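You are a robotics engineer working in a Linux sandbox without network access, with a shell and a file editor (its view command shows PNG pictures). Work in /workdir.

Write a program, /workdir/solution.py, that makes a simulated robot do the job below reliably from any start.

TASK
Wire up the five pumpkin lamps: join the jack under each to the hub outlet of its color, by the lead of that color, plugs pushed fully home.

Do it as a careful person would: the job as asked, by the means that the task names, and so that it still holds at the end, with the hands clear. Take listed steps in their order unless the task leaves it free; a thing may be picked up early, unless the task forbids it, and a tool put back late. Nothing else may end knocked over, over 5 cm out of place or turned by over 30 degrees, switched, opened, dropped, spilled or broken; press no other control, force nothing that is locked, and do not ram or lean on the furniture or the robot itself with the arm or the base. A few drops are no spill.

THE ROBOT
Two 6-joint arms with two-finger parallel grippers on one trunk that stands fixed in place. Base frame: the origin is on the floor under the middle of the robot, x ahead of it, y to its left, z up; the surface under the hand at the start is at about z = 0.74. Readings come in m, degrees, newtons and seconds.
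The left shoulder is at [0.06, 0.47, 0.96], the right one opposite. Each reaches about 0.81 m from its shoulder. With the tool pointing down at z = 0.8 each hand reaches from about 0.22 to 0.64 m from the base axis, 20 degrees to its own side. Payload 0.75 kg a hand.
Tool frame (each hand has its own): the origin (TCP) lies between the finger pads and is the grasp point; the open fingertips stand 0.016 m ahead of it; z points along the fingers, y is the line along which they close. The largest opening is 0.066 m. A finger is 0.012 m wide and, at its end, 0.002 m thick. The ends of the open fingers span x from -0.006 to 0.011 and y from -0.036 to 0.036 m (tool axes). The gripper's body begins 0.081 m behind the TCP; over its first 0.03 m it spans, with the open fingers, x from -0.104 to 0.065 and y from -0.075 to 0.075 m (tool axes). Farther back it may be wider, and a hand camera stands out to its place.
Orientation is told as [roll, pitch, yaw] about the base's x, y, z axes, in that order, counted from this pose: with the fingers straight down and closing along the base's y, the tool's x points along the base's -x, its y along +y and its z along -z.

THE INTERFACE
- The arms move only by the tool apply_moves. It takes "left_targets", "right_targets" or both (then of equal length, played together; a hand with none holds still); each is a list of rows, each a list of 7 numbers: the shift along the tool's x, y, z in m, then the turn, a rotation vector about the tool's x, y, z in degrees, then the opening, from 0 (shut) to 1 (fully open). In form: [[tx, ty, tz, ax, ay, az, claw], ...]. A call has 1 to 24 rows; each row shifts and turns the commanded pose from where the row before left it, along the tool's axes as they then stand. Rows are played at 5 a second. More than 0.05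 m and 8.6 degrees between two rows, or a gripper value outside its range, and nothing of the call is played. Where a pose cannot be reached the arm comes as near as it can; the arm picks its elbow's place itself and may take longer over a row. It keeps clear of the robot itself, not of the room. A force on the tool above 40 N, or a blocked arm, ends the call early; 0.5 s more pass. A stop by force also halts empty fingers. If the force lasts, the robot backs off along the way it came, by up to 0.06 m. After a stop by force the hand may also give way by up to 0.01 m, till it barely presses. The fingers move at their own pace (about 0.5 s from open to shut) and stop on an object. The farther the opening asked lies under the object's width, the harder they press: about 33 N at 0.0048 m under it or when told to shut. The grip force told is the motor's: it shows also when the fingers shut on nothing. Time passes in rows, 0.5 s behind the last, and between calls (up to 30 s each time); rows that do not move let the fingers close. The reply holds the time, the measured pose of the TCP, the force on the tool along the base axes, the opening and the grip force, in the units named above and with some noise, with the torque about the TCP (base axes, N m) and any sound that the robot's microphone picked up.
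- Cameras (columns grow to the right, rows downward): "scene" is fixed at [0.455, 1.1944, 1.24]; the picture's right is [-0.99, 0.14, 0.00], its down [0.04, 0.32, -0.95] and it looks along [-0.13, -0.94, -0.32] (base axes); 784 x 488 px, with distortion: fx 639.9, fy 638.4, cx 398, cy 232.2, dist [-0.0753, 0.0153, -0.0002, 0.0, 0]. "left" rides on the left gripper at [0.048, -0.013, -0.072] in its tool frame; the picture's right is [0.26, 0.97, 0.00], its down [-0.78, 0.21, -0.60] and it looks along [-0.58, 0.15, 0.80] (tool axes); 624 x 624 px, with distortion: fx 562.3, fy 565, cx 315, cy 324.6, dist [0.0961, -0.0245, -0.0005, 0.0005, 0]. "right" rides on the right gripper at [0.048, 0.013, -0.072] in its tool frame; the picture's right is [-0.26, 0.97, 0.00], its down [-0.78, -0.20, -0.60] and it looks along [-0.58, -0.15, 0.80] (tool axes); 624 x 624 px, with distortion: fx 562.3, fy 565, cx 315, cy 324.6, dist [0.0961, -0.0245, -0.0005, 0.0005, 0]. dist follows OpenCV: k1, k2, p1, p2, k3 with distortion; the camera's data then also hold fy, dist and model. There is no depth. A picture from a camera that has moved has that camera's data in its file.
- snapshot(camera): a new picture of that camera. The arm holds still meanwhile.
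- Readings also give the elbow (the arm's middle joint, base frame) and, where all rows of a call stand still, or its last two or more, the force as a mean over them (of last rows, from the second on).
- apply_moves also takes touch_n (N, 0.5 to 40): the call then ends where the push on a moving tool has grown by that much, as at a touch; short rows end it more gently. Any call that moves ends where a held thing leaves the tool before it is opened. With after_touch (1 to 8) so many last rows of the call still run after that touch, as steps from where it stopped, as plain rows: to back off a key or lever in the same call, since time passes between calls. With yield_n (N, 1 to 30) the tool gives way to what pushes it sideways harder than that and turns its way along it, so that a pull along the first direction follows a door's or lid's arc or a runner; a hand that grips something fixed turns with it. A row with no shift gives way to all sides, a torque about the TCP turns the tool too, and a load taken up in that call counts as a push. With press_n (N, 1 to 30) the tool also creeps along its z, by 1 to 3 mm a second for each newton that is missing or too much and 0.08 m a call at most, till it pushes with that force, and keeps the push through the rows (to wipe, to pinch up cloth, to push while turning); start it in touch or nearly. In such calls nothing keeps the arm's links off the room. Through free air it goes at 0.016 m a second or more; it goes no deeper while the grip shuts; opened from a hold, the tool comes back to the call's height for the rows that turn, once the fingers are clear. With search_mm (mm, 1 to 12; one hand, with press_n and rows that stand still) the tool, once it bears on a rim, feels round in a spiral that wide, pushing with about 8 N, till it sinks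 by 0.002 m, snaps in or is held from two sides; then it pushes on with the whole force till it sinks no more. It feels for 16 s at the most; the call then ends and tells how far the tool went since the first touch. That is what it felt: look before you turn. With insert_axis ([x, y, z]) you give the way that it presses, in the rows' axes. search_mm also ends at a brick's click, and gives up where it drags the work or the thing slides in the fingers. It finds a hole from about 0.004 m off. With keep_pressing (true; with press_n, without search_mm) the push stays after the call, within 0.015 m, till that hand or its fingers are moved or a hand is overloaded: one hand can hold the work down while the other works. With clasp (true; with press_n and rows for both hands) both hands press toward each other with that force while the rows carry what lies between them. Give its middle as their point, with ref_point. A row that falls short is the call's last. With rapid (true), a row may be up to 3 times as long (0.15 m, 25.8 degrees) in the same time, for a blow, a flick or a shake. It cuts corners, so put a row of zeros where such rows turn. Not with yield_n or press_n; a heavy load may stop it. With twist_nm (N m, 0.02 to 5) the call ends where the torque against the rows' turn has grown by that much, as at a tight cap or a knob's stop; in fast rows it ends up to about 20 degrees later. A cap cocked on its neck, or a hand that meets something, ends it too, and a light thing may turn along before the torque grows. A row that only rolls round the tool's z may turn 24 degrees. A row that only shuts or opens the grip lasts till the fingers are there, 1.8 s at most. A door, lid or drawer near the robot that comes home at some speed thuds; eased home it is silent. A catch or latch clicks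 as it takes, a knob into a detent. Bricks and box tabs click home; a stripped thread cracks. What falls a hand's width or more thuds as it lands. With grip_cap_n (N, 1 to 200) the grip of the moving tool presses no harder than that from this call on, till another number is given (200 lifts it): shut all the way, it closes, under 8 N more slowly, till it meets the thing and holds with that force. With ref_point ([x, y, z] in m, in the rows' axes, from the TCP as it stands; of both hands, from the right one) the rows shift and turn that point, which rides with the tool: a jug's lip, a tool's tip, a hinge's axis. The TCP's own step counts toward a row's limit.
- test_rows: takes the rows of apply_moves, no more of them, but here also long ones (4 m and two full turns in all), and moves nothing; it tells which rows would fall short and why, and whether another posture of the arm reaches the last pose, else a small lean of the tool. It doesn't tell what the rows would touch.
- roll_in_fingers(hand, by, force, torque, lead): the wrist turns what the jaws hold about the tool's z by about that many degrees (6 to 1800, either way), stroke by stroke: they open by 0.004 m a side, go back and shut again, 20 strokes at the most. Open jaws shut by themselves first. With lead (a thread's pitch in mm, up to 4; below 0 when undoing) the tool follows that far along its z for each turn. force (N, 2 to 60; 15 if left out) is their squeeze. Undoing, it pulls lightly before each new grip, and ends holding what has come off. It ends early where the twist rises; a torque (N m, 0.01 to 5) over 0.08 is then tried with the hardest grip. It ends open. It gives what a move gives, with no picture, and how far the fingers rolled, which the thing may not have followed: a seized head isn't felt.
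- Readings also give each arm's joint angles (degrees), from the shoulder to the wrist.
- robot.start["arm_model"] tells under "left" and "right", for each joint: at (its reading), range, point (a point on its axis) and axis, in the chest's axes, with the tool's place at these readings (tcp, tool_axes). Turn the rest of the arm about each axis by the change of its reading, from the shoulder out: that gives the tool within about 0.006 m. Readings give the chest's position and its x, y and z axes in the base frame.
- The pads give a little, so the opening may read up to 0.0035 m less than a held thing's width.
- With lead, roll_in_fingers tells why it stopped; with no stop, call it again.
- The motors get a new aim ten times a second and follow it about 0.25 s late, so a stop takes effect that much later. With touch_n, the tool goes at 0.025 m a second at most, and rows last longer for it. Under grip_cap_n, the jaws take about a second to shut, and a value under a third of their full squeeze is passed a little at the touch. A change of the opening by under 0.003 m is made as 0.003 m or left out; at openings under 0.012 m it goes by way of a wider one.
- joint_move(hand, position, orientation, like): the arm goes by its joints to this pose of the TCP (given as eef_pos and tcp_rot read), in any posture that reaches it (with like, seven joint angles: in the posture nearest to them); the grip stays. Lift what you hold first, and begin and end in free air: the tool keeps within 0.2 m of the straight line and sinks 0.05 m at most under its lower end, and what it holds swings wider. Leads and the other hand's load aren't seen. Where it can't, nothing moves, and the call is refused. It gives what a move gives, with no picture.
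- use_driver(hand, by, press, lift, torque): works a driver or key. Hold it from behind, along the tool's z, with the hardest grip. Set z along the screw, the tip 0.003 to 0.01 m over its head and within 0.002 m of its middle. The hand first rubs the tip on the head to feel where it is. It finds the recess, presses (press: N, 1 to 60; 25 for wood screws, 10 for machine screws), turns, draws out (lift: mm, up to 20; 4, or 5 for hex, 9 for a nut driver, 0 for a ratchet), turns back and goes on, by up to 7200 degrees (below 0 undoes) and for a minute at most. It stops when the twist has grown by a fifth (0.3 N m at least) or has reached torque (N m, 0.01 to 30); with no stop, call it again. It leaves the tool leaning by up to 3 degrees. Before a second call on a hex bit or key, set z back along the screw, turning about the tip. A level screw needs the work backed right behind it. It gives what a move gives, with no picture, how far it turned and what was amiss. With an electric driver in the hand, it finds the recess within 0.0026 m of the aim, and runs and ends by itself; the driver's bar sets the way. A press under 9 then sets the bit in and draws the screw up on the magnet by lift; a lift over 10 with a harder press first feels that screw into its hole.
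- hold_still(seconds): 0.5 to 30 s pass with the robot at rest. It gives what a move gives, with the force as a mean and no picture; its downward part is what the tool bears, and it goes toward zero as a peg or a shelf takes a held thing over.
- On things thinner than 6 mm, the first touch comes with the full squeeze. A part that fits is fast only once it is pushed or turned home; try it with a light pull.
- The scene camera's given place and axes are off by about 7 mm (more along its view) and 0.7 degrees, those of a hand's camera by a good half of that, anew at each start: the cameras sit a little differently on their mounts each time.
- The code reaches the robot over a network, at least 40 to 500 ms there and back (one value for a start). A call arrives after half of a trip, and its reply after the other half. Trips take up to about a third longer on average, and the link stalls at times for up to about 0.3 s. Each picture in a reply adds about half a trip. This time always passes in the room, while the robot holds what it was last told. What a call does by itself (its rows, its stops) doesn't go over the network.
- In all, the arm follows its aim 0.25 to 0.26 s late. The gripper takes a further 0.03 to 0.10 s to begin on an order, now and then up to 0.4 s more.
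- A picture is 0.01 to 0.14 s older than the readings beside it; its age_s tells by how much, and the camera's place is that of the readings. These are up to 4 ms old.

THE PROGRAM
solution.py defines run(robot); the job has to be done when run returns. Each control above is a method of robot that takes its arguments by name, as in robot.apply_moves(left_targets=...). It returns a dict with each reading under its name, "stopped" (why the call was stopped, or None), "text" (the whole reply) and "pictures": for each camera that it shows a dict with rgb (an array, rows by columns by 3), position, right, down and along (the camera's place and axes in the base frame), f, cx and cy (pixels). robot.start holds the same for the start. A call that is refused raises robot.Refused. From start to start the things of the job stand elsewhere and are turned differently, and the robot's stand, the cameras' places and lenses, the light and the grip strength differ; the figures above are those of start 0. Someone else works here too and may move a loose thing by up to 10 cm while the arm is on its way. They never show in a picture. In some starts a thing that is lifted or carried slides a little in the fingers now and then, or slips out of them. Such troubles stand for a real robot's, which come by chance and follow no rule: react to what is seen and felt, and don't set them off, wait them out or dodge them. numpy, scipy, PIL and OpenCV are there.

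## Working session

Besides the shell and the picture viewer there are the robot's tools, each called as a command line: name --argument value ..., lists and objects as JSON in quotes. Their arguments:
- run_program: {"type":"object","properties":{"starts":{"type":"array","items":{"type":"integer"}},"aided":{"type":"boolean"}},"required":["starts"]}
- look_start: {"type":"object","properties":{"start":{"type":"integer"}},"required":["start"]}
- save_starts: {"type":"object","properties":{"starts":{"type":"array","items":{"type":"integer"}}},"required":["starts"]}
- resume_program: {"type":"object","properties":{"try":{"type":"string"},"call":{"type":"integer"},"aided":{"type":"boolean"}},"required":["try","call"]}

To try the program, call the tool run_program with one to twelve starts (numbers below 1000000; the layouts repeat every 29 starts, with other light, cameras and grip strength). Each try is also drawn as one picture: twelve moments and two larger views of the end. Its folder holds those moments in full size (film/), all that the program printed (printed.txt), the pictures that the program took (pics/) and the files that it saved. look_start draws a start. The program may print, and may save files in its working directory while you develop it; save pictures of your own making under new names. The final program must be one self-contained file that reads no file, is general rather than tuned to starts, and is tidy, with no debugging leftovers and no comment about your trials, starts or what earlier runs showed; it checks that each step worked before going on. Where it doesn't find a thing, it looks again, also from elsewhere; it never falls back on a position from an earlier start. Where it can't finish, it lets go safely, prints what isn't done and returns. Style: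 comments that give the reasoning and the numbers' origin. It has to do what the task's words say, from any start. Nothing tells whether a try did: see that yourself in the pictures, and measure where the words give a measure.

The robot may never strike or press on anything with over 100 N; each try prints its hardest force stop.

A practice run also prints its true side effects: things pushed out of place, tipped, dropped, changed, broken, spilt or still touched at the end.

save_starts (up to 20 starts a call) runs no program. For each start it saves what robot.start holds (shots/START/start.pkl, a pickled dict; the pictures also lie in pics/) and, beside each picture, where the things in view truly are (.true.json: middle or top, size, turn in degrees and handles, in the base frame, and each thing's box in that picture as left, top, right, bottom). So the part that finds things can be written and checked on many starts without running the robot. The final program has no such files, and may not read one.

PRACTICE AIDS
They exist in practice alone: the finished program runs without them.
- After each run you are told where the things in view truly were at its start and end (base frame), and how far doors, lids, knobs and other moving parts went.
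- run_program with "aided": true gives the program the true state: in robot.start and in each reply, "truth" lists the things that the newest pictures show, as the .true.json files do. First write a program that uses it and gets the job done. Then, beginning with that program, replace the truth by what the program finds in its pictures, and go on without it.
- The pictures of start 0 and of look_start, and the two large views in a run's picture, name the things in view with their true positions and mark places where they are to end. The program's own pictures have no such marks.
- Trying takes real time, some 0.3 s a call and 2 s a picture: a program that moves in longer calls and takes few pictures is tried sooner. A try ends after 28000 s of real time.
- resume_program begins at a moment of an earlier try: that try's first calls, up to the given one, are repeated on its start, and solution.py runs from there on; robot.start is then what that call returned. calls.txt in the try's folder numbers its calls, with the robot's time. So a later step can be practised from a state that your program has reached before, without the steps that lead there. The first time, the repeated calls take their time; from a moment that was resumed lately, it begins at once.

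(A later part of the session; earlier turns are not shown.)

```bash
cd /workdir && ls && wc -l src/*.py solution.py && cat src/60_work.py
```

```text
build.py
crop.py
crop2.py
dev
grid.py
lg.sh
mont.py
old
pics
pics.py
runs
shots
solution.py
src
src_020
src_023
start0
stats.py
viz
   375 src/10_base.py
   222 src/20_plug.py
   208 src/25_close.py
   133 src/30_arm.py
    59 src/35_room.py
   212 src/40_survey.py
   134 src/45_table.py
   153 src/50_hand.py
   532 src/60_work.py
  2078 solution.py
  4106 total


# ---------------------------------------------------------------- the job

FLUSH = 0.0017  # a plug that is home measures 0.8 mm off its ring, give or take 0.3
TOW_Z = TABLE_Z + 0.014
MAX_SETBACKS = 9  # for one slot; laying a plug down or towing it counts half


class Wiring:
    """Plug after plug: find it, take it, and plug it in, or lay it down where a better grip can be had."""

    def __init__(self, robot):
        self.station = Station(robot)
        self.table = Table(self.station)
        self.holding = None  # (arm, colour, frame in the tool's) while a plug is in a hand
        self.unsure = set()  # slots to be looked at before the work goes on
        self.setbacks = np.zeros(len(SLOTS))
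        self.failures = []  # (slot, plug, grasp) of each attempt that didn't work

    def name(self, slot):
        return f"{self.station.colours[slot]} {'outlet' if slot < 5 else 'jack'}"

    def open_slots(self):
        return [slot for slot in range(len(SLOTS)) if slot not in self.station.filled]

    def worth_trying(self, slots):
        return sorted(slot for slot in slots if self.setbacks[slot] < MAX_SETBACKS)

    def anchor(self, colour):
        """Where this lead's cord leaves its other plug, if that is plugged in."""
        seated = [slot for slot in self.station.filled if self.station.colours[slot] == colour]
        return apply(self.station.slot_pose(seated[0]), -TAIL_L * EX) if seated else None

    def loose(self, colour):
        wanted = sum(self.station.colours[slot] == colour for slot in self.open_slots())
        return sorted((p for p in self.table.plugs if p.colour == colour), key=lambda p: -p.score)[:wanted]

    # ------------------------------------------------------------ choosing

    def order(self, slot):
        """One lead after the other, outlet first: each then lies on top of the earlier ones, and none is hooked round
        another. Leads that lie near go first, since a long carry sweeps the table. A lead waits for the outlet right
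        below its jack, in front of which its cord will hang."""
        station, colour = self.station, self.station.colours[slot]
        outlet, jack = ends = [end for end in range(len(SLOTS)) if station.colours[end] == colour]
        begun = not station.filled.isdisjoint(ends)
        waits = any(other < 5 and other != outlet and abs(SLOTS[other, 1] - SLOTS[jack, 1]) < 0.02 for other in self.open_slots())
        middle = apply(station.fixture, SLOTS[ends].mean(0))
        carry = min((np.linalg.norm(p.face - middle) + 3 * self.table.clutter(p, 0.012) for p in self.loose(colour)), default=0)
        return carry + waits - 2 * begun + 0.2 * (slot == jack) + 0.25 * max(self.setbacks[slot] - 1, 0) ** 2

    def urgency(self, plug):
        """Carrying one plug, the stiff cord pushes the other about. So one that lies near the hub or the riser goes
        first, and still more one that could fall off the table."""
        ends = apply(inverse(self.station.fixture), [plug.face, plug.tail])
        return 70 * max(0.07 - box_distance(ends, FIXTURE), 0) + 130 * max(0.065 - TABLE_DEPTH - ends[:, 0].min(), 0)

    def best_grasp(self, slot, plugs):
        """(plug, grasp, whether it goes straight to the slot), or None. Laying a plug down again costs as much as
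        the most awkward plugging. What has failed before is tried another way."""
        station, ways = self.station, []
        for arm in station.arms:
            plugging = plugging_lean(station, arm, slot, nominal_hold())
            misses = sum(s == slot and g.arm is arm and g.for_plugging for s, _, g in self.failures)
            for plug in plugs:
                failed = [g for _, p, g in self.failures if same_place(p, plug)]
                trouble = (5 * np.linalg.norm(plug.face - station.slot_pose(slot)[:3, 3])
                           + 40 * self.table.clutter(plug, 0.016, True) - self.urgency(plug))
                for grasp in all_grasps(arm) if len(failed) < 3 else ():
                    cost = grasp.cost(plug, station)
                    if cost is not None:
                        direct = grasp.for_plugging and plugging is not None
                        cost += trouble + (plugging[0] + 0.5 * misses if direct else 4) + 2 * sum(g.kind == grasp.kind for g in failed)
                        ways.append((cost, plug, grasp, direct))
        return min(ways, key=lambda way: way[0])[1:] if ways else None

    def choose(self):
        """The next slot and how to go about it, from pictures taken since the last lead was moved."""
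        table, arms = self.table, self.station.arms
        while True:
            slot = min(self.worth_trying(self.open_slots()), key=self.order)
            plugs = self.loose(self.station.colours[slot])
            way = self.best_grasp(slot, plugs)
            if way is None:
                # All of the table is looked over: for the plug if it is missing, else for its cord.
                views = sorted(VIEWS + SLANTED_VIEWS * (not plugs), key=lambda v: (v[2], arms[v[0]] is not self.station.active, v))
            else:
                views = [table.view_of(way[0].middle)] + [view for view in VIEWS if view[1] < 0.1 and not way[2]]
            views = [view for view in views if view not in table.fresh]
            if not views:
                return slot, way
            table.look(views[0])

    # ------------------------------------------------------------ taking and laying down

    def see_again(self, arm, plug):
        """Measure a plug from close by. Gives None if it isn't there: someone may have moved it meanwhile."""
        pic, camera = arm.look()
        now = fit_loose(pic, camera, plug, finger_mask(pic, arm.cal.mount(), arm.width))
        say("  seen", now, "was", plug, shown_colour(pic, camera, now, arm.table))  #dbg
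        return now if now.score > 0.6 and shown_colour(pic, camera, now, arm.table) in (None, plug.colour) else None

    def approach(self, plug, grasp):
        """Bring the open fingers over the plug, and look until two measures agree. Gives the plug as measured."""
        arm = grasp.arm
        arm.opening = grasp.opening
        self.station.travel(arm, grasp.tool(plug, 0.065))
        for _ in range(3):
            arm.go(grasp.tool(plug, 0.028), step=0.015)
            before, plug = plug, self.see_again(arm, plug)
            if plug is None:
                self.table.doubt(before)
                raise Setback(f"the {before.colour} plug is not where it was seen")
            self.table.update(before, plug)
            turned = angle_between(plug.axis, before.axis)
            if turned > rad(60) or grasp.cost(plug, self.station, 0.002, rad(3)) is None:
                raise Setback(f"the {plug.colour} plug needs another grip")
            if turned < rad(10) and np.linalg.norm(plug.middle - before.middle) < 0.007:
                break
        return plug

    def descend(self, arm, target):
        """Down to the table in short steps; friction leaves the hand high after a long one."""
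        self.table.disturbed()
        rest = arm.aim - arm.q
        for above in (0.008, 0.002, 0, 0, 0, 0):
            error = arm.tool[:3, 3] - target[:3, 3]
            if not above and error[2] < 0.0007 and np.linalg.norm(error[:2]) < 0.002:
                break
            if error[2] > above + 0.002 or not above:
                arm.go(shifted(target, EZ * above), step=0.005)
            if arm.force[2] > 11:  # more than friction explains: the fingertips bear on something
                say("  bears", arm.force)  #dbg
                arm.play([arm.q + rest])
                break
        say("  down", (arm.tool[:3, 3] - target[:3, 3]) * 1e3, arm.force)  #dbg

    def take(self, plug, grasp):
        station, arm = self.station, grasp.arm
        plug = self.approach(plug, grasp)
        self.descend(arm, grasp.tool(plug, 0, grasp.opening))
        if abs(grasp.lean) > rad(10):
            arm.grip(0.017)
            self.descend(arm, grasp.tool(plug, 0, 0.017))
        arm.grip(0)
        say("  width", arm.width)  #dbg
        # A barrel alone reads 11 mm, as the pads give a little.
        if not 0.009 < arm.width < 0.017:
            raise Setback(f"the fingers missed the {plug.colour} plug")
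        self.holding = (arm, plug.colour, grasp.hold)
        self.table.forget(plug)
        if box_distance(apply(inverse(station.fixture), [plug.face + PIN_L * plug.axis]), FIXTURE) < 0.003:
            arm.go(shifted(arm.tool, -0.014 * direction(plug.yaw)), step=0.005)  # its pin may be in a hole
        # A cord that may be taut is eased by lifting toward its other end.
        anchor, lifted = self.anchor(plug.colour), arm.tool @ pose(-0.065 * EZ)
        if anchor is not None and np.linalg.norm(anchor - plug.tail) > 0.7 * CORD_L:
            eased = shifted(lifted, 0.02 * unit((anchor - plug.face) * [1, 1, 0]))
            if arm.reach(eased) is not None and station.clearance(eased, arm.width) > 0.008:
                lifted = eased
        arm.go(lifted, step=0.015)
        self.check_hold()

    def check_hold(self):
        arm, colour, _ = self.holding
        if arm.width < 0.003:
            self.holding = None
            raise Setback(f"the {colour} plug slipped out of the fingers")

    def measure_hold(self):
        """A picture of the plug in the fingers. Gives it and the camera's pose, or None if the plug sits amiss."""
        arm, colour, held = self.holding
        pic, camera = arm.look()
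        self.check_hold()
        now, score = fit_held(pic, arm.cal.mount(), arm.width, held)
        say("  held", (inverse(nominal_hold()) @ now)[:3, 3] * 1e3, np.degrees(turn_of((inverse(nominal_hold()) @ now)[:3, :3])), "bite %.1f score %.2f w %.4f" % (bite(now) * 1e3, score, arm.width))  #dbg
        if score < 0.6:
            return None
        self.holding = (arm, colour, now)
        return (pic, camera) if self.fit_to_plug_in() else None

    def fit_to_plug_in(self):
        """Whether the plug sits so that a hard push will neither turn it nor bring the fingers to the panel."""
        arm, _, held = self.holding
        behind = -apply(inverse(held), TIP_CORNERS)[:, 0].max()
        return (0.009 < arm.width < 0.0125 and angle_between(held[:3, 0], nominal_hold()[:3, 0]) < rad(12)
                and 0.0025 < behind < 0.015 and bite(held) > 0.002)

    def laying_pose(self, spot, above=0.0):
        """The tool's pose with the held plug just over the spot: level, unless that would bring the wrist too low."""
        held = self.holding[2]
        tilt = np.arcsin(held[2, 0])
        pitch = np.clip(tilt, -WORK_TILT, WORK_TILT) - tilt
        axis = direction(spot.yaw, pitch)
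        face = np.r_[spot.middle[:2], resting_height(pitch) + 0.001] + axis * BARREL_L / 2
        return shifted(hand_on(Plug(spot.colour, face, axis), held), EZ * above)

    def laying_spot(self, slot):
        """A bare place within the cord's length, if possible one from which an arm can take the plug straight to
        its slot, even if the springy cord turns it by 40 degrees when it is let go."""
        station, (arm, colour, held) = self.station, self.holding
        takers = [(Grasp(a), plugging_lean(station, a, slot, nominal_hold())) for a in station.arms]
        takers = [(grasp, plugging[0]) for grasp, plugging in takers if plugging is not None]
        anchor, here = self.anchor(colour), arm.tool @ held
        source = anchor if anchor is not None else here[:3, 3] - 0.2 * here[:3, 0]

        def taking_cost(plug):
            ways = [(grasp.arm.reach(grasp.tool(plug)), cost) for grasp, cost in takers]
            return min((strain(q) + cost for q, cost in ways if q is not None), default=np.inf)

        spots = []
        for x, y in lattice(station.place[0] - np.arange(0.08, 0.21, 0.02), np.arange(-0.36, 0.361, 0.02)):
            turned = [Plug(colour, np.array([x, y, LYING_Z]), direction(yaw)) for yaw in rad(np.arange(-160, 161, 20))]
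            taking = np.array([taking_cost(spot) for spot in turned])
            for k, spot in enumerate(turned[2:-2], 2):
                q = arm.reach(self.laying_pose(spot))
                if (q is None or not self.table.on_table(spot.tail, 0.05)
                        or (anchor is not None and np.linalg.norm(spot.tail - anchor) > 0.8 * CORD_L)):
                    continue
                # A plug that points away from its cord's other end has no loop of it close by.
                cost = (min(taking[k], 10) / 2 + np.minimum(taking[k - 2:k + 3], 3).mean() + strain(q) / 2 + 0.2 * abs(q[5] - arm.q[5])
                        + 2 * np.linalg.norm(spot.face - station.slot_pose(slot)[:3, 3]) - 0.4 * spot.axis @ unit(spot.face - source)
                        + 80 * self.table.clutter(spot, 0.018) + 20 * self.table.clutter(spot, 0.04)
                        + 3 * sum(same_place(p, spot, 0.03) for _, p, _ in self.failures))
                spots.append((cost, spot))
        possible = []
        for cost, spot in sorted(spots, key=lambda s: s[0]):
            poses = [self.laying_pose(spot, above) for above in (0, 0.05)]
            if all(arm.reach(M) is not None and station.clearance(M, 0.03) > 0.012 for M in poses):
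                possible.append(spot)
                if any(grasp.cost(spot, station) is not None for grasp, _ in takers):
                    say("  spot", spot, cost)  #dbg
                    return spot
                if len(possible) > 200:
                    break
        if not possible:
            raise Setback(f"no room to lay the {colour} plug down")
        return possible[0]

    def lay_down(self, slot):
        station, (arm, _, held) = self.station, self.holding
        spot = self.laying_spot(slot)
        down, up = self.laying_pose(spot), self.laying_pose(spot, 0.05)
        station.travel(arm, up, held)
        self.check_hold()
        arm.go(shifted(down, EZ * 0.015), step=0.015)
        self.descend(arm, down)
        arm.grip(RELEASE_OPENING)
        self.holding = None
        arm.go(up, step=0.02)
        self.table.plugs.append(spot)

    # ------------------------------------------------------------ drawing a plug out by its cord

    def drags(self, end, point, length, anchor):
        """Ways to draw a cord's end into the open lane before the hub, as (cost, waypoints of the pinch). The end
        trails the pinch by the length of cord between them."""
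        front = self.station.place[0]
        goals = lattice(front - np.arange(0.06, TABLE_DEPTH - 0.02, 0.02), np.arange(-0.5, 0.501, 0.02), TOW_Z)
        drawn = np.linalg.norm(goals - end, axis=1) - length
        lands = end + unit(goals - end) * drawn[:, None]
        cost = (40 * np.maximum(np.abs(lands[:, 0] - front + 0.13) - 0.03, 0) + 10 * np.maximum(np.abs(lands[:, 1]) - 0.3, 0)
                + 5 * np.linalg.norm(goals - point, axis=1))
        usable = (drawn > 0.04) & (anchor is None or np.linalg.norm(goals - anchor, axis=1) < 0.9 * CORD_L - length)
        return [(cost[k], [np.r_[point[:2], TOW_Z], goals[k]]) for k in np.argsort(cost + 100 * ~usable)[:12] if usable[k]]

    def hoists(self, point, free, anchor):
        """The same for a plug that hangs over the table's edge, and whose weight would undo a short drag. The pinch
        swings on the `free` length of cord between it and the plugged end: high up, then down to one side."""
        ways = []
        for share, slope, side in lattice([0.95, 0.8], rad([75, 60, 45]), [-1, 1]):
            swing = [direction(np.pi, slope), direction(side * rad(115), slope * 0.6), direction(side * rad(100))]
            path = [anchor + min(share * free, 0.25) * way for way in swing]
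            path[-1][2] = TOW_Z
            ways.append((5 * (1 - share) + rad(75) - slope + abs(path[-1][1] - point[1]), [np.r_[point[:2], TOW_Z], *path]))
        return ways

    def towing_way(self, colour, end, unseen):
        """(grasp, stretch of cord, poses of the tool) for a cord that goes on for the length `unseen` beyond `end`."""
        station, table, anchor = self.station, self.table, self.anchor(colour)
        points, lengths = table.follow_cord(colour, end, None if unseen else anchor)
        ways = []
        for point, length in zip(points[::3], lengths[::3]):
            near = points[np.linalg.norm(points - point, axis=1) < 0.014]
            _, spread, axes = np.linalg.svd(near - near.mean(0))
            # A bare, straight stretch is 3.6 mm wide and fills the 28 mm that are looked at.
            if not 0.02 < length < 0.6 * CORD_L - unseen / 2 or len(near) < 15 or spread[1] > 0.3 * spread[0]:
                continue
            point = near.mean(0)
            stretch = Plug(colour, point + axes[0] * GRIP_BEHIND, axes[0])
            trouble = (5 + 20 * bool(unseen)) * length + 80 * table.clutter(stretch, 0.016, True) + 2 * sum(same_place(p, stretch) for _, p, _ in self.failures)
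            paths = self.hoists(point, CORD_L - unseen - length, anchor) if unseen else self.drags(end, point, length, anchor)
            ways += [(trouble + cost, stretch, np.array(path) - point) for cost, path in paths]
        grasps = sorted((Grasp(arm, tilt, flipped) for arm in station.arms for tilt in rad([0, 15, -20]) for flipped in (False, True)),
                        key=lambda grasp: abs(grasp.kind[1]))
        for _, stretch, shifts in sorted(ways, key=lambda way: way[0])[:600]:
            for grasp in grasps:
                poses = [shifted(grasp.tool(stretch), shift) for shift in (*shifts, shifts[-1] + 0.048 * EZ)]
                if (all(grasp.arm.reach(M) is not None for M in poses) and grasp.cost(stretch, station, 0.008) is not None
                        and all(station.clearance(M, grasp.opening) > 0.012 for M in poses[1:])):
                    return grasp, stretch, poses
        raise Setback(f"the {colour} cord offers no hold")

    def tow(self, slot):
        """For a plug that the fingers can't get at or that doesn't show: pinch its cord, and draw it out gently."""
        station, colour = self.station, self.station.colours[slot]
        plugs, anchor, unseen = self.loose(colour), self.anchor(colour), 0.0
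        if plugs:
            end = plugs[0].tail
        else:
            points, lengths = self.table.follow_cord(colour, station.slot_pose(slot)[:3, 3] if anchor is None else anchor)
            if not len(points):
                self.table.disturbed()
                raise Setback(f"the {colour} lead is not to be seen")
            end = points[lengths.argmax()]
            if anchor is not None and end[0] < station.place[0] - TABLE_DEPTH + 0.02:
                unseen = max(CORD_L - lengths.max(), 0.01)
        grasp, stretch, poses = self.towing_way(colour, end, unseen)
        say("  tow", end * 1e3, "%.3f" % unseen, stretch, [M[:3, 3] * 1e3 for M in poses[1:-1]], grasp.kind)  #dbg
        self.failures.append((slot, stretch, grasp))
        arm = grasp.arm
        arm.opening = RELEASE_OPENING
        station.travel(arm, grasp.tool(stretch, 0.065))
        arm.go(grasp.tool(stretch, 0.02), step=0.015)
        arm.look()  #dbg
        # So thin a thing is caught only with the fingertips on the table; the second try presses them down lightly.
        for lower in (0.0005, 0.002):
            self.descend(arm, shifted(grasp.tool(stretch), -lower * EZ))
            arm.grip(0)
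            say("  width", arm.width)  #dbg
            if arm.width > 0.0006:
                break
            arm.grip(RELEASE_OPENING)
        else:
            raise Setback(f"the fingers missed the {colour} cord")
        arm.go(*poses[:-1], step=0.008)
        arm.look()  #dbg
        arm.grip(RELEASE_OPENING)
        arm.go(poses[-1], step=0.02)

    # ------------------------------------------------------------ plugging in

    def plug_in(self, slot):
        """Tells whether the held plug went home; if not, it is still in the hand."""
        station, (arm, colour, _) = self.station, self.holding
        jack = station.slot_pose(slot)
        way = self.measure_hold() and plugging_lean(station, arm, slot, self.holding[2])
        if way is None:
            return False
        held = self.holding[2]
        station.travel(arm, plugging_pose(jack, held, WAY_IN[0][0], way[1], WAY_IN[0][1]), held)
        self.check_hold()
        arm.go(plugging_pose(jack, held, LOOK_DEPTH, way[1]), step=0.015)
        # The height is the least sure measure, so later tries vary it.
        for offset in (0, 0, 0.0012, -0.0012):
            seen = self.measure_hold()
            held = self.holding[2]
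            way = seen and plugging_lean(station, arm, slot, held)
            if way is None:
                return False
            (pic, camera), lean = seen, way[1]
            hidden = (finger_mask(pic, arm.cal.mount(), arm.width)
                      | plug_mask(pic, arm.cal.mount(), held[:3, 3], held[:3, 0]))
            shift, agreeing = fit_rings(pic, camera, station.fixture, hidden, range(len(SLOTS)))
            say("  rings", shift * 1e3, agreeing, "lean %.0f" % np.degrees(lean), np.degrees(arm.q))  #dbg
            seen_jack = jack @ pose(shift * (agreeing > 25) + offset * EZ)
            self.unsure.add(slot)  # if this goes wrong, the plug may stay behind in the hole
            if line_up(arm, seen_jack, held, lean) < 0.0025 and push_home(arm, seen_jack, held, PIN_L - 0.0005):
                station.filled.add(slot)
                self.unsure = self.unsure - {slot} if self.open_slots() else set(station.filled)
                self.let_go(arm)
                return True
            arm.go(plugging_pose(seen_jack, held, -0.012, lean), plugging_pose(jack, held, LOOK_DEPTH, lean), step=0.005)
        return False

    def push_again(self, slot, gap):
        """Take hold of a plug that stands out of its hole by the gap, and push it home."""
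        station, held, jack = self.station, nominal_hold(), self.station.slot_pose(slot)
        ways = [(plugging_lean(station, arm, slot, held), arm) for arm in station.arms]
        (_, lean), arm = min((way for way in ways if way[0] is not None), key=lambda way: way[0][0])
        arm.opening = RELEASE_OPENING
        on_plug = plugging_pose(jack, held, PIN_L - gap, lean)
        station.travel(arm, on_plug @ pose(-0.05 * EZ))
        arm.go(on_plug @ pose(-0.02 * EZ), step=0.01)
        self.descend(arm, on_plug)
        arm.grip(0)
        say("  width", arm.width)  #dbg
        if 0.009 < arm.width < 0.0125:
            # The fingers have centred on the plug, so it stands on the hole's axis however the readings differ.
            push_home(arm, jack, inverse(arm.tool) @ jack @ pose(-gap * EX), PIN_L + 0.004)
        self.let_go(arm)

    def verify(self, slot):
        """A pull on a cord may have drawn a plug out, wholly or in part; a lamp glows even with one 3 mm out."""
        gap = self.station.gap(slot)
        if gap is None or gap < FLUSH or gap == np.inf:
            self.unsure.discard(slot)
        if gap is not None and gap < FLUSH:
            self.station.filled.add(slot)
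        elif gap is not None:
            if slot in self.station.filled:
                print(f"The plug in the {self.name(slot)} has come loose.")
                self.station.filled.discard(slot)
                self.table.disturbed()
            if gap < np.inf:
                self.setbacks[slot] += 1
                self.push_again(slot, gap)

    def let_go(self, arm):
        """Open, and draw the fingers back along themselves and up, away from the cord."""
        self.holding = None
        arm.grip(RELEASE_OPENING)
        M = arm.tool
        arm.go(shifted(M, -0.02 * M[:3, 2]), shifted(M, -0.04 * M[:3, 2] + 0.02 * EZ), step=0.01)

    # ------------------------------------------------------------ the whole

    def back_off(self, slot):
        """Nothing in the hand, and the hand clear of the table and the fixture."""
        arm = self.station.active
        if arm is None:
            return
        if self.holding is not None:
            arm.grip(0)
            if arm.width < 0.003:
                self.holding = None
        if self.holding is None and arm.opening < RELEASE_OPENING:
            arm.grip(RELEASE_OPENING)
        M = arm.tool
        if self.holding is not None and self.station.clearance(M, 0, self.holding[2]) < 0.003:
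            arm.go(shifted(M, -0.016 * self.station.fixture[:3, 0]), step=0.005)  # the pin may be in a hole
            M = arm.tool
        ways = [shifted(M, d) for d in (-0.05 * M[:3, 2], 0.05 * EZ, 0.04 * (EZ - EX), 0.04 * (EZ + EX))]
        ways = [N for N in ways if arm.reach(N, rad(6)) is not None]
        if ways and (M[2, 3] < TABLE_Z + 0.05 or self.station.clearance(M, arm.width) < 0.02):
            arm.go(max(ways, key=lambda N: min(self.station.clearance(N, arm.width), 0.02)), step=0.015)
        if self.holding is not None:
            self.lay_down(slot)

    def recover(self, slot, why):
        """After a setback. If a plug can't be laid down in three tries, the fingers let it slide out."""
        for tries in range(5):
            print(f"Setback: {why}.")
            if tries >= 3:
                self.holding = None
                self.table.disturbed()
            try:
                return self.back_off(slot)
            except TROUBLES as again:
                why = again

    def attempt(self, slot, way):
        if way is None:
            self.setbacks[slot] += 0.5
            self.tow(slot)
            return
        plug, grasp, direct = way
        self.take(plug, grasp)
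        if not direct:
            self.setbacks[slot] += 0.5
            self.lay_down(slot)
        elif self.plug_in(slot):
            print(f"The {self.name(slot)} is plugged.")
        else:
            raise Setback(f"the plug didn't go into the {self.name(slot)}")

    def step(self):
        """Look at a slot that is in doubt, or else make one attempt at the next open one."""
        slot, way = (self.worth_trying(self.unsure) or self.worth_trying(self.open_slots()))[0], None
        try:
            if slot in self.unsure:
                self.verify(slot)
            else:
                slot, way = self.choose()
                say("== slot", slot, self.name(slot), way and (way[0], way[1].arm.hand, way[1].hold[:3, 0], "lean %.0f" % np.degrees(way[1].lean), way[2]))  #dbg
                self.attempt(slot, way)
        except TROUBLES as why:
            self.setbacks[slot] += 1
            if way is not None:
                self.failures.append((slot, *way[:2]))
            self.recover(slot, why)
        for arm in self.station.arms:
            if arm.heard_pop:
                arm.heard_pop = False
                self.setbacks[slot] += 1
                self.unsure |= self.station.filled

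    def prepare(self):
        """Measure the arms and the fixture, and look the table over."""
        station = self.station
        for arm in station.arms:
            station.park(arm)
        for arm in station.arms:
            station.calibrate(arm)
        station.read_colours()
        say(station.colours)  #dbg
        for view in VIEWS[3:] + VIEWS[:3]:
            self.table.look(view)

    def work(self):
        while self.worth_trying(self.unsure.union(self.open_slots())):
            mark(self)  #dbg
            self.step()
        mark(self)  #dbg

    def finish(self):
        """Empty hands, well away from the work, and a word on how it stands."""
        for arm in sorted(self.station.arms, key=lambda arm: arm is not self.station.active):
            try:
                self.station.park(arm)
            except TROUBLES as why:
                self.recover(0, why)
        if self.station.colours is None:
            print("Not done: no lead is plugged in.")
        elif self.open_slots():
            print("Not done:", ", ".join(f"the {self.name(slot)}" for slot in self.open_slots()) + ".")
        else:
            print("All five lamps are wired up.")


def run(robot):
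    robot = Spy(robot)  #dbg
    job = Wiring(robot)
    for _ in range(3):
        try:
            if job.station.colours is None:
                job.prepare()
            job.work()
            break
        except TROUBLES as why:
            job.recover(0, why)
    job.finish()
```

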